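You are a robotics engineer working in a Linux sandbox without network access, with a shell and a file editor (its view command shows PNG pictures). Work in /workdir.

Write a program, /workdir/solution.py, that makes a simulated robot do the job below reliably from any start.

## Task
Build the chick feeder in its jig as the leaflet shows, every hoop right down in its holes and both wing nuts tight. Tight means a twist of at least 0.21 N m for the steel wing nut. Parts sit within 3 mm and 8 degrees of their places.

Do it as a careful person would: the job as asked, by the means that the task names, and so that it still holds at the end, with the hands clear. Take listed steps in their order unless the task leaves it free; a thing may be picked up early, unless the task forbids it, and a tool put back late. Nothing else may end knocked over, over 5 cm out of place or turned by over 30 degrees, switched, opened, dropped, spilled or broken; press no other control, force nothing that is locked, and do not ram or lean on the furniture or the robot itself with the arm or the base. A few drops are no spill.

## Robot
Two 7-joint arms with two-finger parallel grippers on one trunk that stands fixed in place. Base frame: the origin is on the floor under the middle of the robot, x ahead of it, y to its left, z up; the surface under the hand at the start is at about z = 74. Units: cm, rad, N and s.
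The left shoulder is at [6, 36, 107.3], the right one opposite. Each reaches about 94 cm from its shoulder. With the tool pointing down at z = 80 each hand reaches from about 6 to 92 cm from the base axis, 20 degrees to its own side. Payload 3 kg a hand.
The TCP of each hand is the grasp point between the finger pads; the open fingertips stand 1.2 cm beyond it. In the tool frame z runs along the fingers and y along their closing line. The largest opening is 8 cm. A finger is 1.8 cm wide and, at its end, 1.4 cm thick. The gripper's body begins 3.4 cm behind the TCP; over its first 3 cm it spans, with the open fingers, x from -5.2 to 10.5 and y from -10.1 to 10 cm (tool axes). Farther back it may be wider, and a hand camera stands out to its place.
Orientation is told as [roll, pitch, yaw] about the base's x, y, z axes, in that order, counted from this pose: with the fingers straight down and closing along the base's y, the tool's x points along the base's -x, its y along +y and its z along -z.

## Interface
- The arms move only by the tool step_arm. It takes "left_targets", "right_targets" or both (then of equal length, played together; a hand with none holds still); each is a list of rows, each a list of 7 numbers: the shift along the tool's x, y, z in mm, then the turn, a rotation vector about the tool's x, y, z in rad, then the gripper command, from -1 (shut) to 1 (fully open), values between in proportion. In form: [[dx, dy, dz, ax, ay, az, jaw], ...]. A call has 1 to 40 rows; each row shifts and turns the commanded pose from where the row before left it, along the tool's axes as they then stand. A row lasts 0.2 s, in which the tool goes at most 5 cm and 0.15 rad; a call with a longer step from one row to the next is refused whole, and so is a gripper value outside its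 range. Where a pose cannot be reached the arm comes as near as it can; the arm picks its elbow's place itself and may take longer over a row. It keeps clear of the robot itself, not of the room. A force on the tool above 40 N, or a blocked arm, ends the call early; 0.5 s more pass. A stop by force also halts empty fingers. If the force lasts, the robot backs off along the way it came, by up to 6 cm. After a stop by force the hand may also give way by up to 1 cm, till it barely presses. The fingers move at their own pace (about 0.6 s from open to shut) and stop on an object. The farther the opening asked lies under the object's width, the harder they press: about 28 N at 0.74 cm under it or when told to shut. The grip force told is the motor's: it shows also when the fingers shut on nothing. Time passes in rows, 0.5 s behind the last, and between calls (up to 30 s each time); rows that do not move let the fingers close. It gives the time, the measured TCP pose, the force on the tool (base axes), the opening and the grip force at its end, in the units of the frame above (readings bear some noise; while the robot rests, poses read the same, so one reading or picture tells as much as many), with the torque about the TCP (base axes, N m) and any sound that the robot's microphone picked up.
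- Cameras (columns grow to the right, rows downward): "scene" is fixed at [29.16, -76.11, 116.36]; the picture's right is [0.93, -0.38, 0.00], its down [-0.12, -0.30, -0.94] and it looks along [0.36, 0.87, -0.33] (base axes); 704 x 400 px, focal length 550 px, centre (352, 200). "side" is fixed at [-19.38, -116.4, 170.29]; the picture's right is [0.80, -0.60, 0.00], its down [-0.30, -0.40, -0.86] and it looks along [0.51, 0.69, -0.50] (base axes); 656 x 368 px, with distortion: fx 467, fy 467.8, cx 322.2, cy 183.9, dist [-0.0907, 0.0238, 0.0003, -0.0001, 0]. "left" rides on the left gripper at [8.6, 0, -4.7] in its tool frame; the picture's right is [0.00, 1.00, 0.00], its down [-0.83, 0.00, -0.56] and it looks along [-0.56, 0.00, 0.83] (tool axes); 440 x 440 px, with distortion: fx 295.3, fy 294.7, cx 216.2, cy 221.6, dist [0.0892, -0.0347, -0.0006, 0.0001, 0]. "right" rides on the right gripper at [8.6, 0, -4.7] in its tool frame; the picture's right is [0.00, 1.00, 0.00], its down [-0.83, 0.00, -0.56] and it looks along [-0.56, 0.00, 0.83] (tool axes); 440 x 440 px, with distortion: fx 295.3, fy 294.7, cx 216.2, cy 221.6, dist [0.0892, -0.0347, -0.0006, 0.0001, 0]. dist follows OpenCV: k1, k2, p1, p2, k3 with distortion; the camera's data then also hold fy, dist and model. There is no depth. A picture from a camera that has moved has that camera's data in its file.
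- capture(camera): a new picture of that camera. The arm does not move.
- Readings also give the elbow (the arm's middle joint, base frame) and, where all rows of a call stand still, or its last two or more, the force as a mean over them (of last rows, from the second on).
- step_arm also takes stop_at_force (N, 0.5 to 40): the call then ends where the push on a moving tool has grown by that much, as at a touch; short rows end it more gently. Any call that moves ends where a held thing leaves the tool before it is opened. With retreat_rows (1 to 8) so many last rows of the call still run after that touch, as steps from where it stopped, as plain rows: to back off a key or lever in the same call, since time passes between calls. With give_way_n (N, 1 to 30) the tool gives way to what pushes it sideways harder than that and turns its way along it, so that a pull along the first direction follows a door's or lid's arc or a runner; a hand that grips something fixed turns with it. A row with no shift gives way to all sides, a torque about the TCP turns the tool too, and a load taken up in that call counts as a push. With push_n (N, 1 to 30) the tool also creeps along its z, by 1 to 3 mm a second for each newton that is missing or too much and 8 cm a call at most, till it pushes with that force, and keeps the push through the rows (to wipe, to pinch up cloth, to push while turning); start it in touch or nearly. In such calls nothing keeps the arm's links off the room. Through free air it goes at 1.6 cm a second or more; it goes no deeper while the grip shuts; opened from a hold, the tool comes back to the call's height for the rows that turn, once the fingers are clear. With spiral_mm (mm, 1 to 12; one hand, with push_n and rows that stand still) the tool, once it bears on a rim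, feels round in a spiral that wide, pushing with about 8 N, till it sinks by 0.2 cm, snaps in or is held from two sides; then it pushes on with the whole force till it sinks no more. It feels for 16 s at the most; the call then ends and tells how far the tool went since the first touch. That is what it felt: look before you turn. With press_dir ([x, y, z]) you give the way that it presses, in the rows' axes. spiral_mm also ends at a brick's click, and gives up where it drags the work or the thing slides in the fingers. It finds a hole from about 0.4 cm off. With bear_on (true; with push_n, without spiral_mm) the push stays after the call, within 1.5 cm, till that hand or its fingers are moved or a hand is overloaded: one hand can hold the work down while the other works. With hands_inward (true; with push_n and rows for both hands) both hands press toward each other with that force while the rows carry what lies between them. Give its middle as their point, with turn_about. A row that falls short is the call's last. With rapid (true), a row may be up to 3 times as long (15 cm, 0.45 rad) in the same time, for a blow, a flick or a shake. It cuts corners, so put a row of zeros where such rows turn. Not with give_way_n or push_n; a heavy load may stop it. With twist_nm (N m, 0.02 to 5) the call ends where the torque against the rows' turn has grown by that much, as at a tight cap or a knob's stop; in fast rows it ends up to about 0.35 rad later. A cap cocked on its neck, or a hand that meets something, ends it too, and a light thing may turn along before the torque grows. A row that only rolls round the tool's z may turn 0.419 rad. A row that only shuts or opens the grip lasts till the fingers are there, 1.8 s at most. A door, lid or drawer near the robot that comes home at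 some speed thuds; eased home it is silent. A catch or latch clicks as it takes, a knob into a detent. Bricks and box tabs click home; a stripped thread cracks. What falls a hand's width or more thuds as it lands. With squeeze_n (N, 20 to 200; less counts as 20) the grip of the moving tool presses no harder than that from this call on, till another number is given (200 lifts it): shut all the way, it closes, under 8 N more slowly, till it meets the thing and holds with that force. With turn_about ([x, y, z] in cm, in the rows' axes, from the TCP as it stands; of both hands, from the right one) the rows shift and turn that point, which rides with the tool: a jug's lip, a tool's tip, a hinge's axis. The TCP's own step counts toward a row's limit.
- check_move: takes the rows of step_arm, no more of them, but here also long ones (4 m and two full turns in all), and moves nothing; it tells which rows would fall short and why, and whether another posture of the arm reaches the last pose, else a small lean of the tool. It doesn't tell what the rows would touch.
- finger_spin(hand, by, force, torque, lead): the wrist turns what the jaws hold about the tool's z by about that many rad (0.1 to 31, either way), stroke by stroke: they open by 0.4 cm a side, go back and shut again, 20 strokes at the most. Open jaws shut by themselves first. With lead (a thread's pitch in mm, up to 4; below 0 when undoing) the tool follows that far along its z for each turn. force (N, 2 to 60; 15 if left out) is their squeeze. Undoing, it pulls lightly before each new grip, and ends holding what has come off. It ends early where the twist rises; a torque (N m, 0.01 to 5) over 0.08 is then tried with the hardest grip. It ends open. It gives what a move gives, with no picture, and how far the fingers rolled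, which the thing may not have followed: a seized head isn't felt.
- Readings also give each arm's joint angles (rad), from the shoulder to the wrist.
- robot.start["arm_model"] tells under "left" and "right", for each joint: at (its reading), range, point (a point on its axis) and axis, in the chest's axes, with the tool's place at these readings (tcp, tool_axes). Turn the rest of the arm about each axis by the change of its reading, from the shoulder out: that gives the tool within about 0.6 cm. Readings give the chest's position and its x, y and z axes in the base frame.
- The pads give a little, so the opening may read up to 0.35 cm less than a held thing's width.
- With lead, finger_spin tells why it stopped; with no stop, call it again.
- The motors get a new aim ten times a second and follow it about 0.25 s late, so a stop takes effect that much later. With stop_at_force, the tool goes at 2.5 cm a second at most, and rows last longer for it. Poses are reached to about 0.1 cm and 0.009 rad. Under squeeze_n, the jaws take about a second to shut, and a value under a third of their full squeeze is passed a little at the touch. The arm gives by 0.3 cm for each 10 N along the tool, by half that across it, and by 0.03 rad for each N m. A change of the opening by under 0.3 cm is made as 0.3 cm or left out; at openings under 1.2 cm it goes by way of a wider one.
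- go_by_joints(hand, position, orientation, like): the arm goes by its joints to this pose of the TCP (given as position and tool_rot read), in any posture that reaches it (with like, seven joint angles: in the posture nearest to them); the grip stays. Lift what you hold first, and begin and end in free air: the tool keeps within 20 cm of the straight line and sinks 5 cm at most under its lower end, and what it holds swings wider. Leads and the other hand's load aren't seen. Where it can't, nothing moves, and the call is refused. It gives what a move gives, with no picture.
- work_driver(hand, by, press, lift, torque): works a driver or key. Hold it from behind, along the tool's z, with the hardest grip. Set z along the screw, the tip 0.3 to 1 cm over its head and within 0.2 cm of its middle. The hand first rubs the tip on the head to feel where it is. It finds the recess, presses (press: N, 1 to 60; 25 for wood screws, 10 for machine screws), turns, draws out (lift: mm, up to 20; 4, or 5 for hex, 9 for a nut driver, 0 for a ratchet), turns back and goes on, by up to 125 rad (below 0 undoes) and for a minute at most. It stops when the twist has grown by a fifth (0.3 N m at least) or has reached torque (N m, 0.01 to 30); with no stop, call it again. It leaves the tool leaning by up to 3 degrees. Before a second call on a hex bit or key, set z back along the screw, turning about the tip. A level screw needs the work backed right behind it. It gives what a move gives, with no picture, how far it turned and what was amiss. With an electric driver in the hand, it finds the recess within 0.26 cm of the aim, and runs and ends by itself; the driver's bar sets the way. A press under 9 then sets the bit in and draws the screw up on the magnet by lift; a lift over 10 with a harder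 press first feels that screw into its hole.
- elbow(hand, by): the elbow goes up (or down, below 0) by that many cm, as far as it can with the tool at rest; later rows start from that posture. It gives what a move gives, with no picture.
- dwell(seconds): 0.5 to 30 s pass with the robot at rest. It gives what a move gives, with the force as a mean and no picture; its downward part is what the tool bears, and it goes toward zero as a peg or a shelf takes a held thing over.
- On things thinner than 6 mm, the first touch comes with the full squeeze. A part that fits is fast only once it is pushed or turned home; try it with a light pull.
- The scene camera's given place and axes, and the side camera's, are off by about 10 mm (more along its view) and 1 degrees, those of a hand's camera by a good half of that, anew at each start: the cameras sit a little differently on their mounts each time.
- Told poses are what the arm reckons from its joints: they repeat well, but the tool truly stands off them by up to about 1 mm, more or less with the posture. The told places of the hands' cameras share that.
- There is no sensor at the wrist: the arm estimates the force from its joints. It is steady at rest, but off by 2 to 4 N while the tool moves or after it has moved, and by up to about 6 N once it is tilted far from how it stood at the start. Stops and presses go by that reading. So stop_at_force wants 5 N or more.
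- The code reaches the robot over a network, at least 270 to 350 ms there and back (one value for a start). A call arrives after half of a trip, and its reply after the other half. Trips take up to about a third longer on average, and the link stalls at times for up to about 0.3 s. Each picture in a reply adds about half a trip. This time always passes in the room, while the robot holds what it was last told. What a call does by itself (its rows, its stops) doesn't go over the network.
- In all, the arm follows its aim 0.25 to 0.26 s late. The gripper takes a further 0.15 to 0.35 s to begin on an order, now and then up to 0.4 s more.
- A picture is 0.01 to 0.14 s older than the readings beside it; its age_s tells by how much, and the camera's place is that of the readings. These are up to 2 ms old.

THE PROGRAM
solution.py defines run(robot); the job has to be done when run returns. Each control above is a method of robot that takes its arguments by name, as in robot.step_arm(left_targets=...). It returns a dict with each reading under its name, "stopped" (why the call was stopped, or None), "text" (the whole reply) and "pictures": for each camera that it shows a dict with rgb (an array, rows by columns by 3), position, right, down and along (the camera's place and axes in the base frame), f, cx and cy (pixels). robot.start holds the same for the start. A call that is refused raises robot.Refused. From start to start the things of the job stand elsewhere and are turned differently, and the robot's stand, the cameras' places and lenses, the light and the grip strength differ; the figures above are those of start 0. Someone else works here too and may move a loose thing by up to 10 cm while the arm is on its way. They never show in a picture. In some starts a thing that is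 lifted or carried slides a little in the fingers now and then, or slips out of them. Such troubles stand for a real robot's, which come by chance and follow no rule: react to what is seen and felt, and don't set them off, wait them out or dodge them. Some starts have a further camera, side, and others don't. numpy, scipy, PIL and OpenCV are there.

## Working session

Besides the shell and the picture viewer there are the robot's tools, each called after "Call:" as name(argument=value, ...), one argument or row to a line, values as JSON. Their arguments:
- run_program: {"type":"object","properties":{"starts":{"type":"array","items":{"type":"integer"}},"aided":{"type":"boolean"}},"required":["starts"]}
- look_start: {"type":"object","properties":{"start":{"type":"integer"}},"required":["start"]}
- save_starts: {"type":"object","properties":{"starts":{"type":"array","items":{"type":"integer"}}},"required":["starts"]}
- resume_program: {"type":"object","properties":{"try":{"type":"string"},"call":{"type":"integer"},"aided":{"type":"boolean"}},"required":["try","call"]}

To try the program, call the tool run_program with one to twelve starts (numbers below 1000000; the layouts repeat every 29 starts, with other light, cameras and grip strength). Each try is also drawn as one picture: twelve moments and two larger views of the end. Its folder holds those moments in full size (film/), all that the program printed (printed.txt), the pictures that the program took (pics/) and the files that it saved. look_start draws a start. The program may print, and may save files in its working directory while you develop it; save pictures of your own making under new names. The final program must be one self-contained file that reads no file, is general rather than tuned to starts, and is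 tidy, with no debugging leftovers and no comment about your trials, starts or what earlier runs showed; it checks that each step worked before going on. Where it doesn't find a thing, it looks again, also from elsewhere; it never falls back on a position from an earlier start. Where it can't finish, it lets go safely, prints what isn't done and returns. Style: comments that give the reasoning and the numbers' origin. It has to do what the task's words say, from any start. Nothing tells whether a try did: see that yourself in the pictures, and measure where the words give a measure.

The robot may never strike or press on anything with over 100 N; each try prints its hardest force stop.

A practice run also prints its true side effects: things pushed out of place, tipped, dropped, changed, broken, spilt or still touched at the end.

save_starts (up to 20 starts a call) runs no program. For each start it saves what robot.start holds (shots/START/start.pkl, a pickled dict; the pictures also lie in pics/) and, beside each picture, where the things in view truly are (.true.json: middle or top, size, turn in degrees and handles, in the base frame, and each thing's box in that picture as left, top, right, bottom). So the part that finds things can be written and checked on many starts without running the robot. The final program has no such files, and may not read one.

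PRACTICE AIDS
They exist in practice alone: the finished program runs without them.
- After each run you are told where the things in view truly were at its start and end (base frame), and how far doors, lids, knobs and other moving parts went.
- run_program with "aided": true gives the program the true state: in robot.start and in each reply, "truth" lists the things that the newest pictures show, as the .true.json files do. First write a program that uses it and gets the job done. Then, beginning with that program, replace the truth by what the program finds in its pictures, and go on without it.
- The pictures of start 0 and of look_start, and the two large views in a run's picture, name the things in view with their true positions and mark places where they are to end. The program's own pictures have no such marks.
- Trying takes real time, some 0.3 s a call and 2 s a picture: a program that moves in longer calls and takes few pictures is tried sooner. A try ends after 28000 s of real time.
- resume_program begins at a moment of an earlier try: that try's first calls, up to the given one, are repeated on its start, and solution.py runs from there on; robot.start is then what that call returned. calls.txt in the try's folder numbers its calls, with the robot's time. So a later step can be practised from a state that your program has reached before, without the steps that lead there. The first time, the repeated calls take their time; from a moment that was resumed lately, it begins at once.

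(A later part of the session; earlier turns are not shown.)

View /tmp/m247.png

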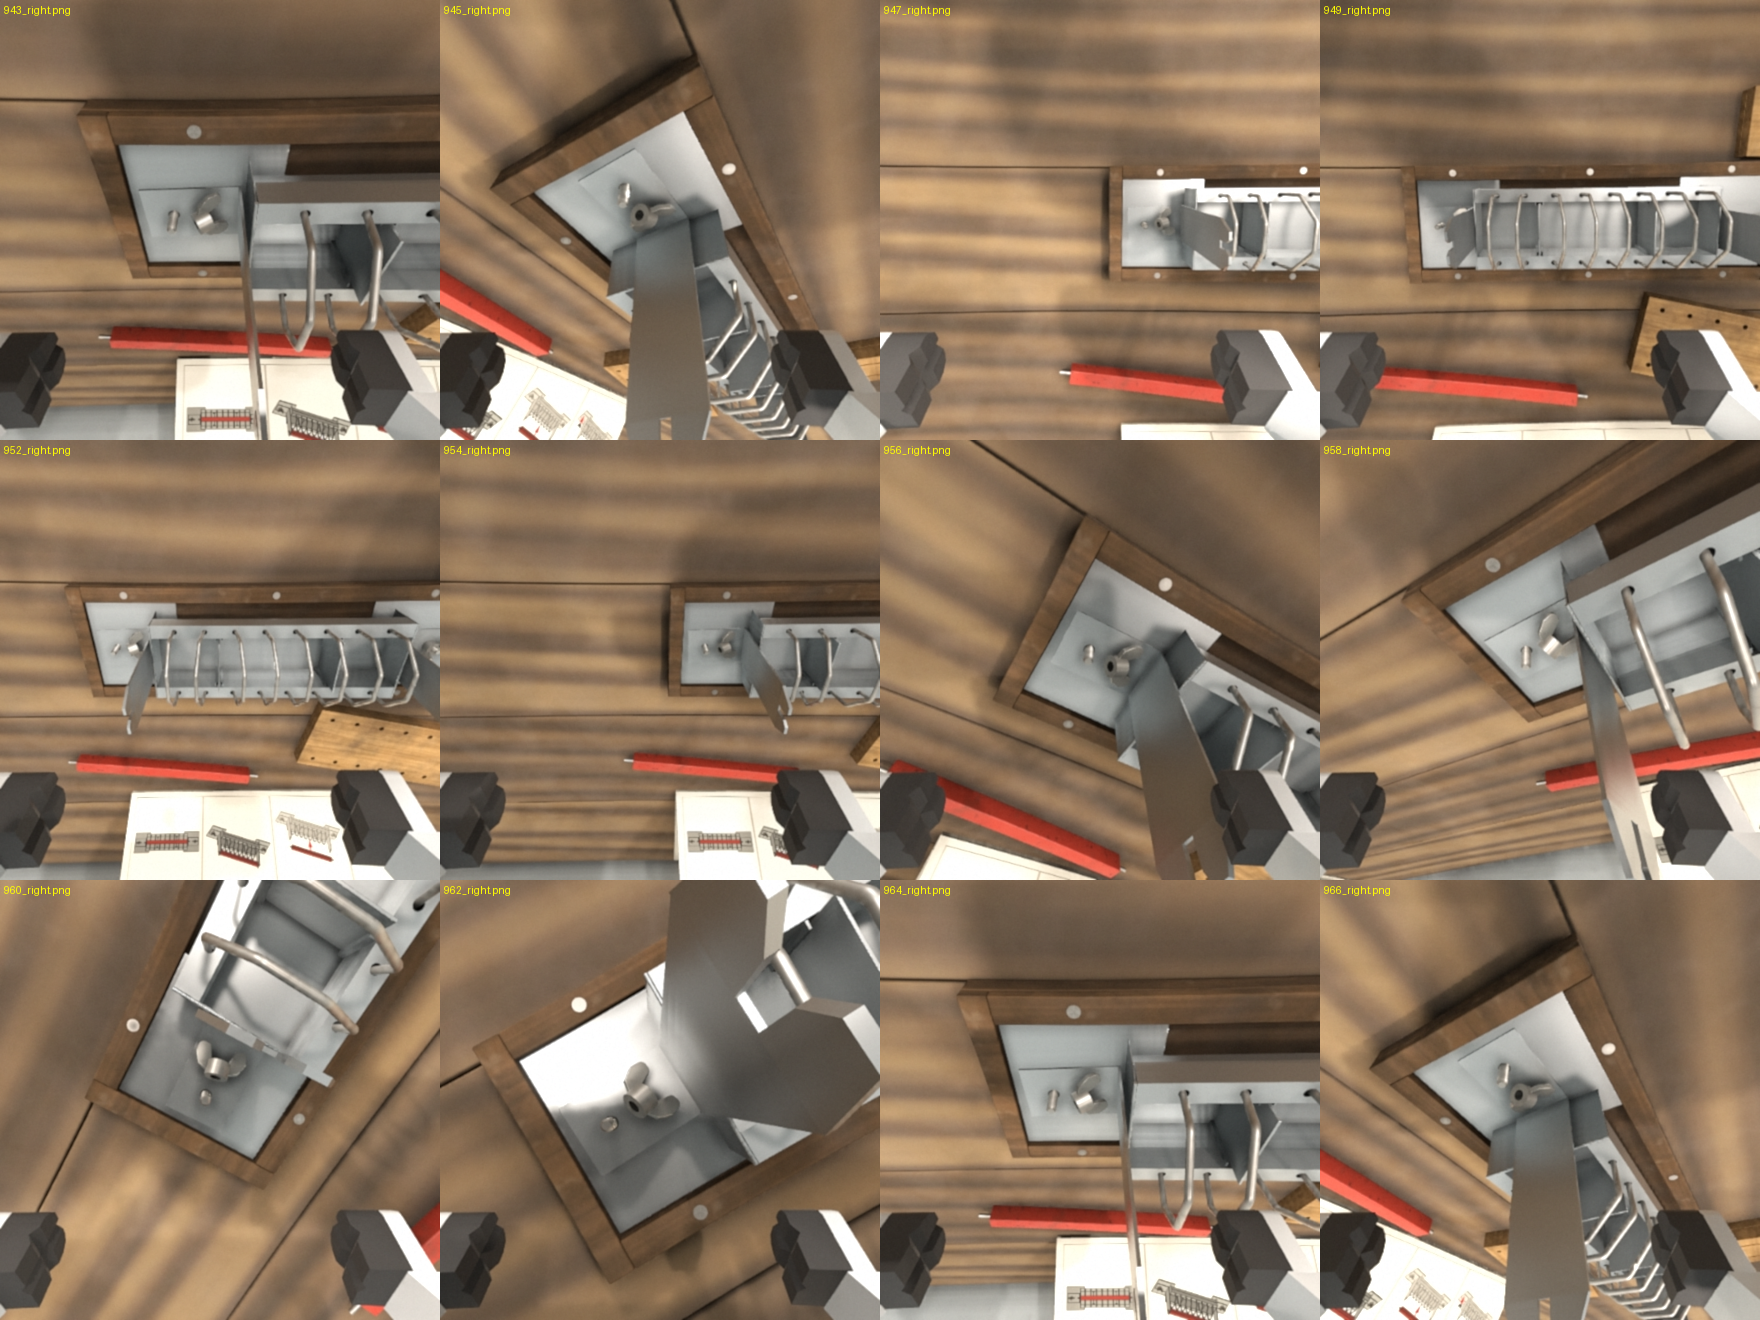

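```bash
cd /workdir && cat src/60_handle.py
```

```text
# ------------------------------------------------- picking up and putting in

PAD = np.array([0, 0, 0.3])              # the middle of the pads, in the tool frame


def grip_at(point, yaw, pitch, cost=0.0, rest=Pose([0, 0, 0])):
    """A pair (cost, hold): a part's pose in the tool frame with the pads on one of its points.

    The point and the hand's angles are given in a level frame, in which the part has the pose `rest`.
    """
    R = down(yaw, pitch)
    return cost + abs(pitch) / 8, Pose(point - R @ PAD, R).inv() @ rest


def grips(points, yaws, pitches):
    return [grip_at(np.array(point), yaw, pitch) for point, yaw, pitch in itertools.product(points, yaws, pitches)]


def pad_height(pitch):
    """How low the pads' middle may go over a level: their corners, 0.9 cm out and on, keep 1.5 mm off it."""
    return 0.15 + 0.9 * (np.cos(np.radians(pitch)) + abs(np.sin(np.radians(pitch))))


# Where to feel for a seat, around the place that the pictures give, in steps of its play; x is toward the camera.
ALL_AROUND = (np.zeros(3),) * 2 + (*(0.09 * heading(60 * i) for i in range(6)), *(0.18 * heading(45 * i) for i in range(8)))


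def in_line(*steps):
    return tuple(step * X + aside * Y for aside in (0, 0.08, -0.08) for step in steps)


@dataclass
class Handling:
    grips: list
    opening: float                       # of the jaws as they come and go
    width: tuple                         # the least and most that the jaws read when shut on it
    entry: float = 0.0                   # height over its seat at which it first meets the trough
    watched: bool = False                # seen edge-on by its own hand, so the other one has to look too
    lead: tuple = (0, 0, 2.0)            # from where it comes to the entry, in its own axes
    grounded: bool = False               # so low that the fingertips have to touch the bench
    level_view: bool = False             # seen from the side alone while held, so only its height can be measured
    search: tuple = ALL_AROUND


NUT_PITCH = -25                          # at the studs: the box on the hand's back then clears the bracket
HANDLING = {
    "partition": Handling(grips([[0, 0, -2.0]], (0, 180), (0, 8, -8, 16, -16)), 1.8, (0.04, 0.4), -FLOOR, True),
    # A hoop is taken at a bend: on its straight top it would swing between the pads.
    "hoop": Handling(grips([[x, 0, -0.55] for x in (-1.4, 1.4)], (0, 180), (0, 8, -8, 16, -16, 24, -24)),
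                     1.4, (0.04, 0.55), 1.38, True),
    # The upright passes the trough's end wall by only 1 mm, so it comes down further out.
    "bracket": Handling(grips([[UPRIGHT, 0, SLOT_BOTTOM - 1.4]], (90, -90), [0])
                        + [grip_at(np.array([UPRIGHT, 0, SLOT_BOTTOM - 1]), yaw, pitch, 1.5)
                           for yaw in (90, -90) for pitch in (10, -10, 20, -20)],
                        4.0, (0.04, 0.45), STUD_TOP - END_PLATE, lead=(0.6, 0, 3.0)),
    # By its wing tips, which leaves its whole face in the camera's view.
    "nut": Handling(grips([[0, 0, 1.55]], (90, -90), [NUT_PITCH]), 4.2, (2.6, 3.3), 0.95, level_view=True,
                    search=in_line(0, 0.11, -0.11, 0.22, -0.22, 0.33, -0.33)),
    # Off its middle, toward the camera's side, the bar's near end stays in the picture.  It has 2.5 mm of play
    # lengthwise; if it has to catch on a fork, then better at that end, where the hand feels it.
    "bar": Handling([grip_at(np.array([k * x, 0, pad_height(pitch) + 0.05 - BAR_HALF]), yaw, pitch, x / 3)
                     for yaw, k in ((0, -1), (180, 1)) for x in (4.5, 6, 7.5, 9) for pitch in (0, 8, -8)],
                    3.0, (1.3, 1.95), BRACKET_HEIGHT - SLOT_BOTTOM + 0.65, True, search=in_line(0.06, 0.22, -0.12, 0.38)),
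}


def either_way(pose):
    return [pose, pose.turned(Z, 180, pose.p)]


# For each place on the trough, from left to right, the poses in which a thing sits there equally well.
SEATS = {"partition": [either_way(flat([x, 0, FLOOR + PARTITION_HEIGHT], 90)) for x in (GUIDE, -GUIDE)],
         "hoop": [either_way(flat([x, 0, HOOP_DROP - HANDLING["hoop"].entry], 90)) for x in HOLES[::-2, 0]],
         "bracket": [[flat([STUD, 0, END_PLATE], 0)], [flat([-STUD, 0, END_PLATE], 180)]],
         "nut": [either_way(flat([x, 0, STUD_TOP - HANDLING["nut"].entry], 90)) for x in (STUD, -STUD)]}


def empty_seats(bench, kind):
    taken = [t.seat.p for t in bench.things if t.name == kind and t.seat is not None]
    return [seats for seats in SEATS.get(kind, ()) if all(norm(place - seats[0].p) > 1 for place in taken)]


def way_out(tool):
    """The steepest way between the open jaws, scaled to rise by 1 cm."""
    way = Z - tool.R[2, 1] * tool.R[:, 1]
    return way / way[2]


def effort(bench, hand, tool, opening, cloud):
    """How hard it is for a hand to come down to a pose; infinite if it cannot."""
    if tool.R[2, 2] > -0.42 or abs(tool.R[2, 1]) > 0.72:   # pitched by over 65 degrees, or rolled by over 46
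        return np.inf
    slack = min(hand.slack(tool), hand.slack(tool.shifted(7 * Z)))
    if slack < 0.7:
        return np.inf
    room = bench.room(hand, [tool.shifted(rise * way_out(tool)) for rise in (0, 2, 5)], opening, cloud)
    if room < -0.35:
        return np.inf
    # With its camera toward the robot a hand turns least; and its wrist should not lean out over other people's things.
    return (want(slack, 4, 0.5) + want(room, 1, 3) + abs(wrap(hand.split(tool)[0])) / 150
            + want(max(46, abs(tool.p[1])), abs(tool(-25 * Z)[1]), 0.1))


def ease(bench, pose, handling, hands, cloud):
    """The least effort with which one of some hands could take a thing at some pose."""
    return min((effort(bench, hand, pose @ hold.inv(), handling.opening, cloud) for hand in hands for _, hold in handling.grips),
               default=np.inf)


def plan(bench, things, handling, targets, hands=None, touching=False):
    """The easiest (cost, hand, thing, hold, target) that takes one of some things to one of some (cost, pose), or None."""
    cloud, starts, best = bench.cloud(things if touching else ()), [], None
    for hand, thing, (cost, hold) in itertools.product(hands or bench.hands, things, handling.grips):
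        tool = thing.pose @ hold.inv()
        cost += effort(bench, hand, tool, handling.opening, cloud) + norm(tool.p - SHOULDER[hand.side]) / 100
        if cost < np.inf:
            starts.append((cost, hand, thing, hold))
    for cost, hand, thing, hold in sorted(starts, key=lambda start: start[0]):
        cloud = bench.cloud([thing])
        for extra, target in targets:
            if best is None or cost + extra < best[0]:
                total = cost + extra + effort(bench, hand, target @ hold.inv(), handling.opening, cloud)
                if total < (best[0] if best else np.inf):
                    best = total, hand, thing, hold, target
    return best


def plan_seating(bench, things, seats, hands=None):
    """The easiest (hand, thing, hold, seat) that takes one of some things to one of some seats on the trough, or None."""
    choice = plan(bench, things, HANDLING[things[0].name], [(0, bench.trough.pose @ seat) for seat in seats], hands)
    note(f"plan {things[0].name} {choice and (choice[1].side, round(choice[0], 1), np.round(choice[2].pose.p, 1))}")
    return choice and (*choice[1:4], bench.trough.pose.inv() @ choice[4])


def on_feeder(bench, place):
    return (np.abs(bench.trough.pose.inv()(place)) < np.abs(TROUGH.cloud).max(0))[:2].all()


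def refit(bench, thing, views):
    """A standing thing's pose in close pictures, near the one it is thought to have; or None."""
    blockers, guess = bench.blockers([thing]), thing.pose
    boxes = lambda pose: thing.part.solids(pose) + blockers
    if thing.name == "hoop":
        # The rack's heading, seen from afar, leaves its outer hoops open by up to 1 cm lengthwise.
        guesses = [leaning(guess @ Pose(slide * X), lean) for slide in (0, 0.4, -0.4, 0.8, -0.8) for lean in range(-14, 15, 2)]
        guess = max(guesses, key=lambda pose: support(views, HOOP.outline.placed(pose), blockers, 3)[0])
    # Hoops and partitions lean in their slots; a nut turns about its axis even when it lies.
    lean, spin = {"hoop": (2, 0.01), "partition": (2, 0.01), "nut": (0.01, 6)}.get(thing.name, (0.01, 0.01))
    place = lambda v: sliding(guess)(v).nudged(np.radians([0, 0, 0, v[3], 0, v[4]])).shifted(v[5] * Z)
    pose, overall = fit_outline(views, thing.part.outline, place, np.array([0.3, 0.3, 2, lean, spin, 0.03]), (9, 5, 3, 2), boxes)
    if thing.part is BAR and overall < 0.85:
        return None                      # shifted lengthwise, it still bears out most of its outline
    # The newest picture that shows enough of it tells whether it is still there.
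    seen = [support([view], thing.part.outline.placed(pose), boxes(pose)) for view in views[::-1]]
    share, count = next((found for found in seen if found[1] >= 15), seen[0])
    note(f"refit {thing.name} {share:.2f} {count} moved {np.round(pose.p - thing.pose.p, 2)} {angle_between(pose.R, thing.pose.R):.1f}")
    if thing.name == "nut" and on_feeder(bench, pose.p) and (share < 0.65 or count < 15):
        return thing.pose                # steel on steel, or behind a wall; the jaws will tell
    edge_on = thing.name == "bracket" and pose.R[2, 2] < 0.9
    return pose if share > (0.35 if edge_on else 0.5) and count >= 8 else None


def resight(bench, thing, views):
    pose = refit(bench, thing, views)
    if pose is None:
        raise Mishap(thing, "is not where it was")
    thing.pose = pose


def level_with(pose, like):
    """A pose's place and heading, but tilted like another."""
    return Pose(pose.p, turn(Z, Rotation.from_matrix(pose.R @ like.R.T).as_rotvec(degrees=True)[2]) @ like.R)


def between_hoops(bench, hand, hoop, hold, views):
    """Where the jaws can come down around a hoop in the rack, in which it and its neighbour may lean by 13 degrees."""
    near = [refit(bench, t, views) or t.pose for t in bench.things
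            if t.holder is hoop.holder and t is not hoop and norm(t.pose.p - hoop.pose.p) < 5]
    cloud = np.vstack([pose(HOOP.cloud) for pose in [hoop.pose] + near])
    upright = leaning(hoop.pose, 0)
    tool = upright @ hold.inv()
    off = lambda pose: norm(pose(hold.p) - hoop.pose.p)
    shifted = (tool.shifted(aside * tool.R[:, 1]) for aside in np.arange(-1.6, 1.65, 0.1))
    around = max((pose for pose in shifted if off(pose) < 0.6),
                 key=lambda pose: min(bench.room(hand, [pose], hand.jaw, cloud), 1.2) - 0.5 * off(pose), default=tool)
    if near and bench.room(hand, [around], hand.jaw, cloud) < 0:
        # Two that lean together leave no gap for a finger, so the edge of a fingertip tips this one the other way.
        away = tool.R[:, 1] * np.sign((upright.p - leaning(near[0], 0).p) @ tool.R[:, 1])
        pads = hoop.pose.p + 0.9 * away + pad_height(np.degrees(np.arccos(-tool.R[2, 2]))) * Z
        hand.jaw = 0.0
        drag(bench, hand, Pose(pads - tool.R @ PAD, tool.R), away * (0.6 + (upright.p - hoop.pose.p) @ away), 0.2)
        raise Mishap(hoop, "leaned against its neighbour")
    return around


def take(bench, hand, thing, hold, handling):
    """Looks at a thing once more and shuts the jaws on it."""
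    hand.jaw, views = handling.opening, []
    tool = thing.pose @ hold.inv()
    out, cloud = way_out(tool), bench.cloud()
    above = tool.shifted((thing.top + 3.5 - tool.p[2]) * out)
    # A picture from the side gives what one along the jaws' plane cannot.
    sides = [above.shifted(3 * Z + k * 6 * above.R[:, 1]) for k in (-1, 1)] + [above.shifted(5 * Z)]
    aside = max(sides, key=lambda pose: min(hand.slack(pose), bench.room(hand, [pose], hand.jaw, cloud), 1.5))
    for pose in (aside, above):
        bench.travel(hand, pose)
        views.append(hand.look())
    resight(bench, thing, views)
    upright = leaning(thing.pose, 0) if thing.name == "hoop" else level_with(thing.pose, tool @ hold)
    tool = upright @ hold.inv()
    around = between_hoops(bench, hand, thing, hold, views) if thing.name == "hoop" and thing.holder else tool
    if (hand.move(around.shifted((above.p[2] - around.p[2]) * out)) or hand.move(around.shifted(0.7 * out), 0.5, stop_at_force=10)
            or hand.settle(tool.shifted(0.2 * handling.grounded * Z), out)):
        hand.move(above)
        raise Mishap(thing, "could not be reached without touching something")
    try:
        if norm(around.p - tool.p) < 0.4:
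            resight(bench, thing, views + [hand.look()])
        else:
            thing.pose = upright
        if handling.grounded:
            hand.press(tool.shifted(-0.35 * Z), 5, 0.05)
            note(f"ground {hand.pose.p[2] - tool.p[2]:.2f} {hand.force}")
        hand.grip(0)
        note(f"grip {hand.opening}")
        if not handling.width[0] < hand.opening < handling.width[1]:
            raise Mishap(thing, "was not between the jaws")
    except Mishap:
        hand.grip(handling.opening)
        hand.move(above)
        raise
    # The pads centre and square it; along them it stays where it stood.
    off = hand.pose.inv()(thing.pose(hold.inv()(PAD))) - PAD
    hand.held, hand.hold = thing, hold.shifted(off * [1, 0, 1])


def pick(bench, hand, thing, hold, handling):
    take(bench, hand, thing, hold, handling)
    hand.move(hand.aim.shifted(2 * Z), 0.4)
    thing.holder = None


def let_go(hand, opening):
    """Opens the jaws, at first only a little so that they do not fling the thing over, and leaves upward."""
    thing, hand.held = hand.held, None
    thing.pose = hand.pose @ hand.hold
    hand.grip(hand.opening + 0.5)
    hand.grip(opening)
    hand.move(hand.aim.shifted((thing.top + 3 - hand.aim.p[2]) * way_out(hand.aim)), 0.6)


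def raised(release, hold, opening):
    """A pose for letting go over the level z = 0, raised as far as the hand needs to clear that."""
    low, high, needed = hand_boxes(opening)
    corners = (release @ hold.inv())(box_corners(low, high))
    return release.shifted(max((needed - corners[..., 2].min(1)).max(), 0) * Z)


def set_down(bench, hand, hold, targets, opening):
    """Puts the held thing on the bench, at the easiest of some (cost, pose) to which the arm finds a way."""
    cloud, level = bench.cloud(), (hand.trough.p[2] - RIM - bench.height + 0.15) * Z
    costs = [cost + effort(bench, hand, target @ hold.inv(), opening, cloud) for cost, target in targets]
    tools = [targets[i][1].shifted(level) @ hand.hold.inv() for i in np.argsort(costs)[:40] if costs[i] < np.inf]
    tool = next((tool for tool in tools if bench.can_travel(hand, tool.shifted(2.5 * Z))), None)
    note(f"set down {tools.index(tool) if tool else None} of {len(tools)}")
    if tool is None:
        raise Trouble(f"the {hand.side} hand finds no place for the {hand.held.name}")
    bench.travel(hand, tool.shifted(2.5 * Z))
    hand.move(tool.shifted(1.0 * Z))
    hand.press(tool, 6)                  # it lands early if it has slid down between the pads
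    let_go(hand, opening)
< truncated lines 273-301 >
...or share in np.linspace(0, 1, 8)]
        if min(gaps) >= min(gaps[0], 1.0):
            pose = bar.pose.shifted(way)
            targets.append((ease(bench, pose, HANDLING["bar"], bench.hands, cloud) + norm(way) / 4, pose))
    # Open jaws in line with it, a fingertip on either side of its middle, keep it from turning.
    handling = Handling([grip_at(np.array([x, 0, BAR_HALF + pad_height(pitch) - 0.15]), yaw, pitch, abs(x) / 2)
                         for x in (0, -3, 3) for yaw in (90, -90) for pitch in (0, 10, -10)], 8.0, ())
    choice = plan(bench, [bar], handling, [target for target in targets if target[0] < np.inf], touching=True)
    if choice is None:
        raise Trouble("no hand can get at the bar")
    _, hand, _, hold, target = choice
    hand.jaw = handling.opening
    resight(bench, bar, close_looks(bench, hand, bar, bar.pose.p, 1, 19))
    if not drag(bench, hand, bar.pose @ hold.inv(), target.p - bar.pose.p, 0.5):
        raise Mishap(bar, "was not under the fingers")
    bar.pose = target
    return True


def beside_feeder(bench, thing):
    return np.vstack([bench.cloud([thing]), bench.trough.pose(FEEDER.cloud)])


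def free_spots(bench, thing, rest, handling, hands, otherwise=np.inf):
    """Pairs (cost, flat pose) on the near half of the bench where one of some hands could take a resting thing.

    otherwise: the cost of a spot where they could not.
    """
    cloud, spots = beside_feeder(bench, thing), []
    size = norm(rest(thing.part.cloud)[:, :2]).max()
    for x, y in itertools.product((40, 45, 50, 58), range(-42, 43, 7)):
        space = norm(cloud[:, :2] - [x, y]).min() - size
        for yaw in range(0, 360, 45) if space > 3.3 else ():
            spot = flat([x, y, bench.height], yaw)
            cost = min(ease(bench, spot @ rest, handling, hands, cloud), otherwise)
            spots.append((cost + want(space, 11.3, 0.03) + norm(spot.p - thing.pose.p) / 15, spot))
    return sorted((spot for spot in spots if spot[0] < np.inf), key=lambda spot: spot[0])


def move_bracket(bench, bracket, hands, suits):
    """Stands a bracket at some pose that suits, where one of some hands can take it again.  False if it cannot."""
    handling, rest = HANDLING["bracket"], Pose(1.22 * X)
    targets = [(cost, spot @ rest) for cost, spot in free_spots(bench, bracket, rest, handling, hands) if suits(spot @ rest)]
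    choice = plan(bench, [bracket], handling, targets)
    if choice:
        note(f"move bracket {bracket.pose.p} -> {choice[4].p}")
        relocate(bench, choice, handling, targets)
    return bool(choice)


def make_room(bench, thing):
    """Moves the nearest loose bracket away from a thing: so tall, it bars the hand's wide body.  False if there is none."""
    gap = lambda pose: norm((pose(UPRIGHT * X) - thing.middle)[:2])
    brackets = [t for t in bench.things if t.name == "bracket" and t.seat is None and t is not thing and gap(t.pose) < 17]
    return any(move_bracket(bench, bracket, bench.hands, lambda pose: gap(pose) > 20)
               for bracket in sorted(brackets, key=lambda t: gap(t.pose)))


def hand_over(bench, bracket, seat):
    """Brings a bracket to the hand on its seat's side, as the other one does not reach that far across."""
    hand = bench.left if seat.p[0] > 0 else bench.right
    return move_bracket(bench, bracket, [hand], lambda pose: norm(pose.p - bracket.pose.p) > 4)


def put_aside(bench, hand):
    """Lays the held thing on a free spot of the bench, as it hangs in the jaws."""
    now, opening, others = hand.pose @ hand.hold, hand.opening + 2, cKDTree(bench.cloud())
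    points = now(hand.held.part.cloud) - now.p
    rest = raised(Pose(-at_height(points.mean(0), points[:, 2].min()), now.R), hand.hold, opening)
    spots = [flat([x, y, bench.height], yaw) @ rest for x in (40, 46, 52) for y in range(-42, 43, 7) for yaw in range(0, 360, 45)]
    targets = [(want(others.query(spot(hand.held.part.cloud))[0].min(), 8) + norm(spot.p - now.p) / 15, spot) for spot in spots]
    set_down(bench, hand, hand.hold, targets, opening)


def watch_from(bench, hand, thing, seat):
    """Brings the other hand to where it sees a thing in its seat from the side; of a long thing, the near end."""
    other = bench.other(hand)
    target = hand.trough(seat.p - [9 * hand.sign * (thing.name == "bar"), 0, 1.5])
    cloud = np.vstack([bench.cloud(), hand.pose(HAND_CLOUD), hand.pose(HAND_CLOUD) - 4 * Z])
    poses = [viewpoint(target, distance, -other.sign * yaw, pitch) for distance in (28, 30, 33)
             for yaw, pitch in ((52, -26), (40, -24), (62, -20))]
    blockers = bench.blockers([bench.trough, thing])
    usable = [pose for pose in poses if other.slack(pose) > 2 and bench.room(other, [pose], 8, cloud) > 0.2]
    if not usable:
        return None
    pose = min(usable, key=lambda pose: hidden(target + sheet(3, 2, 3), pose(CAMERA_AT), blockers).mean().round(1))
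    if norm(pose.p - other.aim.p) > 4 or bench.room(other, [other.aim], 8, cloud) < -0.5:
        other.jaw = 8.0
        bench.travel(other, pose, polite=False, within=8)   # the robot may keep it farther from the working arm
    return other


def follow_trough(bench, hand, view, blockers):
    """Corrects this arm's idea of the trough, and of all that is built into it."""
    trough = locate_trough(view, hand.trough, blockers)
    if trough is not None:
        note(f"trough {hand.side} {np.round(trough.p - hand.trough.p, 2)} {trough.yaw - hand.trough.yaw:.2f}")
        hand.trough = trough
    for thing in bench.things:
        if thing.seat is not None:
            thing.pose = hand.trough @ thing.seat


def look_at_work(bench, hand, watcher):
    """Pictures from a hand over the trough and from the one that watches it, if any, in the first one's reckoning."""
    views = [hand.look()]
    around = bench.blockers([bench.trough])
    if hand.held:
        around += hand.held.part.solids(hand.pose @ hand.hold)
    if watcher:
        views.append(watcher.look(hand))
        follow_trough(bench, watcher, views[1], around)
    follow_trough(bench, hand, views[0], around)
    if watcher:
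        # Both see the same trough, which takes out the difference between the two arms' reckoning.
        views[1].cam = hand.trough @ watcher.trough.inv() @ views[1].cam
    return views


def measure_hold(bench, hand, views, level_view):
    """Finds from pictures how the held thing now sits in the jaws: it may have slid down, or swung about the pads."""
    part, blockers = hand.held.part, bench.blockers()
    boxes = lambda pose: part.solids(pose) + blockers
    before = hand.pose @ hand.hold
    usual = np.array([support([view], part.outline.placed(before), boxes(before))[1] for view in views])
    spread = np.array([1e-3, 0.02, 0.2, 0.5, 1e-2, 1e-2] if level_view else [0.2, 0.02, 0.2, 0.5, 3, 0.3])

    def slid(hold, x, y, drop, roll, pitch, yaw):
        R = Rotation.from_rotvec([roll, pitch, yaw], degrees=True).as_matrix()
        return hand.pose @ Pose(PAD + [x, y, 0] - R @ PAD, R) @ hold.shifted(-drop * hand.pose.R[2])

    def shown(pose, reach=1):
        # A pose gains nothing by hiding most of the thing from view.
        seen = np.array([support([view], part.outline.placed(pose), boxes(pose), reach) for view in views])
        return np.mean(seen[:, 0] * np.minimum(seen[:, 1] / (0.85 * usual + 1), 1))

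    def fit(guess, reaches):
        hold = hand.pose.inv() @ guess
        pose, _ = fit_outline(views, part.outline, lambda v: slid(hold, *v), spread, reaches, boxes)
        # Of two that fit alike, the one that has moved less is the likelier.
        return shown(pose) - 0.05 * np.tanh(norm(pose(part.cloud) - before(part.cloud)).mean()), pose

    fits = [fit(before, (6, 4, 2, 1.5))]
    for widest in [0] if level_view else (9, 36):
        guesses = [slid(hand.hold, 0, 0, drop, 0, swing, 0)
                   for drop in np.arange(-0.6, 2.5, 0.3) for swing in range(-widest, widest + 1, 3)]
        guesses += [slid(hand.hold, x, 0, 0, 0, 0, 0) for x in (-0.9, -0.6, -0.3, 0.3, 0.6, 0.9) if part is HOOP]
        fits += [fit(guess, (4, 3, 2, 1.5)) for guess in sorted(guesses, key=lambda pose: -shown(pose, 3))[:3 + widest // 15]]
        share, pose = max(fits, key=lambda found: found[0])
        if share > 0.8:
            break
    note(f"hold {hand.held.name} {share:.2f} {np.round((before.inv() @ pose).p, 2)} {np.round(Rotation.from_matrix(before.R.T @ pose.R).as_rotvec(degrees=True), 1)}")
    if share > 0.4:
        hand.hold = hand.pose.inv() @ pose


def feel_in(bench, hand, seat, handling, watcher):
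    """Brings the held thing over its seat and lowers it; where it meets the rim, it tries again a little aside."""
    tool = lambda rise, aside=0: hand.trough @ seat.shifted(rise * Z + aside) @ hand.hold.inv()
    measure = lambda: measure_hold(bench, hand, look_at_work(bench, hand, watcher), handling.level_view)
    hover, lead = handling.entry + 0.4, seat.R @ handling.lead
    measure()
    # If it has shifted in the jaws, the hand makes up for that while it is still high.
    if bench.room(hand, [tool(0), tool(hover)], hand.opening + 0.5, bench.cloud()) < -0.6 or hand.slack(tool(0)) < 0:
        return False
    hand.follow(hand.line(tool(hover, lead), 1.0) + hand.line(tool(hover + 0.5, lead * [1, 1, 0]), 1.0, tool(hover, lead)))
    for aside in handling.search @ turn(Z, tool(0).yaw - hand.trough.yaw).T:
        if hand.wound_up:
            break
        for _ in range(3):
            before = tool(hover)
            measure()
            hand.settle(tool(hover, aside))
            if norm(tool(hover).p - before.p) < 0.4:
                break
        hand.press(tool(handling.entry - 0.45, aside), 6)
        left = hand.pose.p[2] - tool(0).p[2]
        note(f"probe {aside} {bool(hand.reply['stopped'])} {handling.entry - left:.2f} F {hand.force}")
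        if left < handling.entry - 0.2:
            hand.press(tool(-0.25), 8, 0.15)
            left = hand.pose.p[2] - tool(0).p[2]
            note(f"home {bool(hand.reply['stopped'])} {left:.2f} F {hand.force}")
            if left < 0.4 and hand.held.part is BAR:
                measure()                # caught at its far end, it swings about the pads with hardly any force
                left = max((hand.pose @ hand.hold)(12 * k * X)[2] for k in (-1, 1)) - hand.trough(seat.p)[2]
                note(f"    ends {left:.2f}")
            if left < 0.4:
                return True
        hand.move(hand.aim.shifted((tool(hover + 0.3).p[2] - hand.aim.p[2]) * Z), 0.4)
    return False


def leave_in(hand, seat, handling):
    """Lets go of the held thing in its seat."""
    thing = hand.held
    if thing.name == "hoop":
        # In the middle of its holes a hoop falls over by 7.5 degrees; tipped against their wall, 1 mm off, it stands.
        hand.move(hand.aim.shifted(0.4 * Z), 0.3)
        hand.move(hand.trough @ seat.turned(Y, 1.5, seat(-HOOP_DROP * Z)).shifted(0.08 * X) @ hand.hold.inv(), 0.25)
    let_go(hand, min(handling.opening, 1.1) if thing.name == "hoop" else handling.opening)
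    thing.holder, thing.seat, thing.pose = None, seat, hand.trough @ seat


def insert(bench, hand, seat, handling):
    """Puts the held thing into its seat on the trough, lets go and leaves upward."""
    thing = hand.held
    for _ in range(3):
        bench.travel(hand, hand.trough @ seat.shifted((handling.entry + 0.4) * Z + seat.R @ handling.lead) @ hand.hold.inv())
        watcher = watch_from(bench, hand, thing, seat) if handling.watched else None
        if feel_in(bench, hand, seat, handling, watcher):
            return leave_in(hand, seat, handling)
        if hand.twisted:
            bench.park(hand)
    put_aside(bench, hand)
    raise Mishap(thing, "would not go into its place")


def as_built(bench, hand, thing, views):
    """How a built-in thing sits, and the share of its outline that the pictures bear out."""
    seat, part, blockers = hand.trough @ thing.seat, thing.part, bench.blockers([thing])
    boxes = lambda pose: part.solids(pose) + blockers
    # A hoop may lean in its holes, a bracket turn about its stud, and the bar spin as it likes.
    guesses = {"hoop": [leaning(seat.shifted(0.7 * Z), angle).shifted(-0.7 * Z) for angle in range(-8, 9, 2)],
               "bracket": [seat @ flat([0, 0, 0], angle) for angle in range(-8, 9, 2)],
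               "bar": [seat @ Pose([0, 0, 0], turn(X, angle)) for angle in range(-45, 45, 5)]}.get(thing.name, [seat])
    guess = max(guesses, key=lambda pose: support(views, part.outline.placed(pose), boxes(pose), 2)[0])
    pose, share = fit_outline(views, part.outline, lambda v: guess.nudged(np.r_[v[:3], np.radians(v[3:])]),
                              np.array([0.1, 0.1, 0.15, 1.5, 1.5, 1.5]), (6, 4, 2, 1.5), boxes)
    note(f"inspect {thing.name} {share:.2f} {np.round(seat.inv()(pose.p), 2)} {np.round(Rotation.from_matrix(seat.R.T @ pose.R).as_rotvec(degrees=True), 1)} {[(t['centre'], t['yaw'], t['tilt']) for t in truths(hand, thing.name) if norm(t['centre'] - pose(part.cloud.min(0) / 2 + part.cloud.max(0) / 2)) < 1.4]}")
    return pose, share


def straighten(bench, thing, pose):
    """Takes hold of a built-in thing as it stands and sets it square in its seat."""
    handling, seat = HANDLING[thing.name], thing.seat
    thing.pose, thing.seat = pose, None
    note(f"straighten {thing.name}")
    choice = plan_seating(bench, [thing], [seat])
    try:
        if choice:
            hand, _, hold, _ = choice
            take(bench, hand, thing, hold, handling)
            look_at_work(bench, hand, None)
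            hand.follow(hand.line(hand.trough @ seat.shifted(0.03 * Z) @ hand.hold.inv(), 0.15, twist=2.0), stop_at_force=15)
            leave_in(hand, seat, handling)
    except Mishap as mishap:
        print(mishap)                    # the next look tells what has become of it
    thing.pose, thing.seat = bench.trough.pose @ seat, seat


def make_sure(bench, hand, thing, look):
    """Checks a built-in thing in the pictures that look() takes, and sets it right if need be.  False if it is not there."""
    # A hoop's lean is seen to at the end, so it is judged at its tips.
    # Bare steel shows 0.65 of its outline and more, the red bar 0.94.
    point, shift, angle, enough = {"hoop": (-HOOP_DROP * Z, 0.3, 10, 0.55), "bracket": (0 * Z, 0.3, 2.5, 0.55),
                                   "partition": (-2.4 * Z, 0.3, 6, 0.55), "bar": (0 * Z, 0.4, 180, 0.8)}[thing.name]
    for _ in range(3):
        pose, share = as_built(bench, hand, thing, look())
        if share < enough + 0.1:         # perhaps only a poor point of view
            pose, share = as_built(bench, hand, thing, close_looks(bench, hand, thing, thing.middle, 3, 19))
        seat = hand.trough @ thing.seat
        if share < enough:
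            return False
        if norm(pose(point) - seat(point)) < shift and angle_between(pose.R, seat.R) < angle:
            break
        straighten(bench, thing, pose)
    return True
```

```bash
cd /workdir && sed -n 270,303p src/60_handle.py; cat src/50_bench.py; cat dev/build.sh; cat dev/e20.py; cat dev/e23.py
```

```text
    hand.move(tool.shifted(1.0 * Z))
    hand.press(tool, 6)                  # it lands early if it has slid down between the pads
    let_go(hand, opening)


def relocate(bench, choice, handling, targets):
    """Takes a thing as plan() has chosen, to one of the targets that it had to choose from."""
    _, hand, thing, hold, _ = choice
    pick(bench, hand, thing, hold, handling)
    set_down(bench, hand, hold, targets, handling.opening)


def drag(bench, hand, tool, way, step):
    """Lays the fingertips on something, at a tool pose, and draws it along a way.  Returns False if nothing was there."""
    bench.travel(hand, tool.shifted(1.5 * Z))
    hand.move(tool.shifted(0.3 * Z), 0.4)
    touched = hand.press(tool.shifted(-0.35 * Z), 5, 0.05)
    note(f"drag {hand.side} {np.round(tool.p, 1)} {np.round(way, 2)} touch {bool(touched)} {hand.pose.p - tool.p} {hand.force}")
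    if touched:
        hand.follow([hand.aim] * 3 + hand.line(hand.aim.shifted(way), step), push_n=6)
    note(f"    drawn {hand.pose.p - tool.p} {hand.force}")
    hand.move(hand.aim.shifted(1.5 * Z), 0.3)
    return touched


def draw_out(bench, bar):
    """Slides a bar that lies too near the leaflet or the feeder for the hand's wide body to where it can be taken."""
    cloud, targets = bench.cloud([bar]), []
    low = cKDTree(cloud[cloud[:, 2] < bar.top + 1])
    for way in itertools.product((0, -5, 5, -10, 10), np.arange(-10, 10.5, 1)):
        way = bar.pose.R[:, :2] @ way
        gaps = [low.query(bar.pose(BAR.cloud) + share * way)[0].min() for share in np.linspace(0, 1, 8)]
        if min(gaps) >= min(gaps[0], 1.0):
            pose = bar.pose.shifted(way)

# ------------------------------------------- the bench, and moving about over it

class Thing:
    def __init__(self, name, part, pose):
        self.name, self.part, self.pose = name, part, pose
        self.holder = None               # the rack or block that it stands in
        self.seat = None                 # its pose on the trough, once it is built in

    @property
    def middle(self):
        return self.pose(self.part.centre)

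    @property
    def top(self):
        return self.pose(self.part.cloud)[:, 2].max()


class Bench:
    """What stands where, and the two hands that work among it."""

    def __init__(self, robot):
        self.robot = robot
        self.left, self.right = self.hands = Hand(robot, "left"), Hand(robot, "right")
        self.things, self.height = [], BENCH

    def add(self, name, part, pose):
        self.things.append(Thing(name, part, pose))
        return self.things[-1]

    def other(self, hand):
        return self.left if hand is self.right else self.right

    def standing(self, without=()):
        return [t for t in self.things if t.pose is not None and t not in without
                and all(t is not hand.held for hand in self.hands)]

    def cloud(self, without=()):
        return np.vstack([np.zeros((0, 3))] + [t.pose(t.part.cloud) for t in self.standing(without)])

    def blockers(self, without=()):
        """Boxes that hide what lies behind them."""
        return [box for t in self.standing(without) for box in t.part.solids(t.pose)]

    def room(self, hand, poses, opening, cloud, load=None):
        """The least room, beyond what it needs, around a hand and its load (part, hold) at some poses."""
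        low, high, needed = hand_boxes(opening)
        corners, tall, least = box_corners(low, high), cloud[cloud[:, 2] > self.height + 5], 3.0
        for pose in poses:
            points = pose.inv()(cloud)
            near = (np.abs(points - [2, 0, -13]) < [14, 14, 18]).all(1)
            # The fingers work close to things on purpose, so a millimetre counts for more there;
            # and the bench's height is known so well that it only has to be cleared.
            least = min(least, ((box_gaps(points[near], low, high) - needed) * np.where(needed < 0.2, 4, 1)).min(),
                        1 + (pose(corners)[..., 2].min(1) - self.height - needed).min() * 8, hand.forearm_room(pose, tall))
            if load:
                part, hold = load
                bounds = part.cloud.min(0)[None], part.cloud.max(0)[None]
                # A load may slide down by 2 cm in the jaws, so it wants three times the room.
                least = min(least, (box_gaps((pose @ hold).inv()(cloud), *bounds)[0] - 0.3) / 3,
                            (pose @ hold)(part.cloud)[:, 2].min() - self.height - 0.3)
        return least

    def travel(self, hand, goal, polite=True, within=0.0):
        """Takes a hand to a goal, or within some cm.

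        If the arm gets stuck, it backs out, rises, sends the other one off, takes its usual posture and tries again.
        """
        if polite:
            self.make_way(hand, goal)
            if hand.twisted and not hand.held:
                self.park(hand)
        for again in (False, True):
            if again:
                hand.move(Pose(at_height(hand.aim.p, max(hand.aim.p[2], self.height + 28)), hand.aim.R))
                if polite and not self.other(hand).held:
                    self.park(self.other(hand))
                hand.untwist()
            path = self.route(hand, goal)
            stopped = hand.follow(path)
            if not stopped or norm(hand.pose.p - goal.p) < within:
                return
            note(f"STUCK {hand.side} {stopped[:30]} at {hand.pose.p} for {goal.p} {hand.joints} {hand.reply['text'][-300:]}")
            hand.retrace(path)
        raise Trouble(f"the {hand.side} arm is stuck: {stopped}")

    def can_travel(self, hand, goal):
        self.make_way(hand, goal)
        try:
            return hand.can_follow(self.route(hand, goal))
        except Trouble:
            return False

    def route(self, hand, goal):
        """Poses on a free way to a goal: up, across and down, no higher than it has to."""
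        cloud, load = self.cloud(), hand.held and (hand.held.part, hand.hold)
        opening = max(hand.jaw, hand.opening)
        # Where the ends themselves are cramped, the way up and down need not be roomier than they are.
        wanted = min(1.0, self.room(hand, [hand.aim, goal], opening, cloud, load) - 0.05)
        best = (-np.inf, None)
        for back, rise in itertools.product((0, 6, 14), (0, 3, 7, 12, 18)):
            level = max(hand.aim.p[2], goal.p[2]) + rise
            ends = [Pose(at_height(end.p, level) - back * X * (end.p[0] > 62), end.R) for end in (hand.aim, goal)]
            if back == rise == 0 and self.room(hand, hand.swing(goal), opening, cloud, load) > 2:
                ends = [hand.aim, goal]
            legs = hand.line(ends[0]), hand.swing(ends[1], ends[0]), hand.line(goal, start=ends[1])
            path = sum(legs, [])
            halves = [hand.line(b, 2.0, a) for a, b in zip([hand.aim] + path, path)]
            merit = min(self.room(hand, sum(halves, []), opening, cloud, load) - wanted, 0,
                        min(map(hand.slack, path)) - min(1.0, hand.slack(goal), hand.slack(hand.aim)) + 0.3)
            if norm(ends[1].p - ends[0].p) > 8:      # a long way across is taken fast, and less exactly
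                merit -= 0.1 * want(self.room(hand, legs[1], opening, cloud, load), 1)
            if merit > best[0]:
                best = (merit, legs)
            if merit >= 0:
                break
        if best[0] < -0.5 - max(wanted, 0):
            raise Trouble(f"there is no free way for the {hand.side} hand")
        # The arm lags a quarter of a second: a row's rest at each corner keeps it from cutting across.
        path, start = [], hand.aim
        for leg in best[1]:
            if norm(leg[-1].p - start.p) + angle_between(leg[-1].R, start.R) > 1e-3:
                path += path[-1:] + leg
            start = leg[-1]
        return path or [goal]

    def parking(self, hand):
        return Pose([*PARKING * [1, hand.sign], self.height + 30], down())

    def park(self, hand):
        if norm(hand.aim.p - self.parking(hand).p) > 1:
            self.travel(hand, self.parking(hand), polite=False)
        hand.untwist()

    def make_way(self, hand, goal):
        """Sends the other hand off if it is near this one's way."""
        other = self.other(hand)
        way = np.linspace(hand.aim.p, goal.p, 12)
        beyond = (way[:, 1].max() - other.aim.p[1]) if hand is self.right else (other.aim.p[1] - way[:, 1].min())
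        if not other.held and (beyond > -8 or norm((way - other.aim.p)[:, :2]).min() < 24):
            self.park(other)

#!/bin/bash
cd /workdir
if [ -n "$1" ]; then cat src/*.py dev/harness.py dev/st.py dev/$1.py > solution.py
else cat src/*.py | grep -v '^ *\(note\|mark\)(' | python3 -c "
import re,sys
sys.stdout.write(re.sub(r'\n+(# -----)',r'\n\n\n\1',sys.stdin.read()))" > solution.py; fi
cat src/*.py > dev/sol.py; python3 -m py_compile solution.py
# the real job, from the start or from a restored state
BB=[None]; DEPTH=[0]; SKIP=[0,99]
_persist=persist
def dev_persist(B,step):
    BB[0]=B
    if DEPTH[0]==0:
        SKIP[0]-=1
        if SKIP[0]>=0: return
        SKIP[1]-=1
        if SKIP[1]<0: raise Trouble('enough')
    DEPTH[0]+=1
    try: return _persist(B,step)
    finally: DEPTH[0]-=1
_find_again=find_again
def dev_find_again(B,t):
    mark(B,'mishap:%d'%(B.things.index(t) if t in B.things else -1)); print('  at',np.round(t.pose.p,1),'t',NOW[0]); return _find_again(B,t)
def main(robot):
    global persist,Bench,find_again
    persist=dev_persist; find_again=dev_find_again
    if robot.start['time_s']>1:
        S=min(STATES,key=lambda S:abs(S['t']-robot.start['time_s'])); B=restore(robot,S); Bench=lambda r:B
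        n=sum(t.seat is not None for t in B.things)-1
        SKIP[0]=(2+n if n or all(t.part is NUT for t in B.things if t.name=='nut') else 1); SKIP[1]=S['n']
        if S['label'].startswith('mishap:'):
            try: _find_again(B,B.things[int(S['label'][7:])])
            except Trouble as e: print(e); return
    job(robot)
    B=BB[0]
    B.left.look(); print([t['tilt'] for t in truths(B.left,'hoop')], NOW[0])
# the real job with drops thrown in; a failed step is skipped
import sys
PLAN={('nut','set_down'):2,('partition','insert'):1,('bracket','insert'):2,('nut','insert'):2,('bar','insert'):1}
RNG=[None]; DEPTH=[0]; BB=[None]; OUT=[]
_travel=Bench.travel
def dev_travel(B,h,goal,polite=True,within=0.0):
    t=h.held; who=sys._getframe(1).f_code.co_name
    if t is None or PLAN.get((t.name,who),0)<1 or sys._getframe(2+(who=='set_down')).f_code.co_name not in('stand_up','build_in','screw_on'): return _travel(B,h,goal,polite,within)
    PLAN[t.name,who]-=1; rng=RNG[0]=RNG[0] or np.random.default_rng(int(abs(B.left.mount[0]*1e7)))
    if who=='set_down':
        goal=Pose(B.trough.pose([h.sign*rng.uniform(0,19),rng.uniform(-3,3),rng.uniform(4,9)]),h.aim.R)
        if h.slack(goal)<1: goal=Pose(goal.p,down())
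    B.make_way(h,goal); path=B.route(h,goal); path+=path[-1:]*4
    k=len(path)-3 if who=='set_down' or (t.name=='nut' and rng.random()<.7) else int(rng.integers(len(path)//3,len(path)-3))
    if k>36: h.follow(path[:k-10]); path=path[k-10:]; k=10
    rows=h.rows(path[:k+4],h.aim)
    for r in rows[k:]: r[6]=(h.opening+1.0)/4-1
    h.read(h.robot.step_arm(**{h.side+'_targets':rows})); h.aim=h.pose; h.jaw=h.opening; h.held=None; t.pose=h.pose@h.hold
    note('DROP %s %s'%(t.name,np.round(B.trough.pose.inv()(t.middle),1))); OUT.append(t.name[:3])
    raise Mishap(t,'was let fall')
Bench.travel=dev_travel
_persist=persist
def dev_persist(B,step):
    BB[0]=B; DEPTH[0]+=1
    try: return _persist(B,step)
    except Trouble as e:
        note('FAILED %s'%e); OUT.append('FAILED(%s @%d)'%(e,NOW[0]))
        for h in B.hands:
            if h.held: put_aside(B,h)
        if sum('FAILED' in o for o in OUT)>3: raise
    finally: DEPTH[0]-=1
_find_again=find_again
def dev_find_again(B,t):
    mark(B,'mishap:%d'%(B.things.index(t) if t in B.things else -1)); return _find_again(B,t)
def main(robot):
    global persist,find_again,print
    persist=dev_persist; find_again=dev_find_again; p=print; print=lambda *a:note('P '+' '.join(map(str,a)))
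    try: job(robot)
    finally: p(' '.join(OUT))
```

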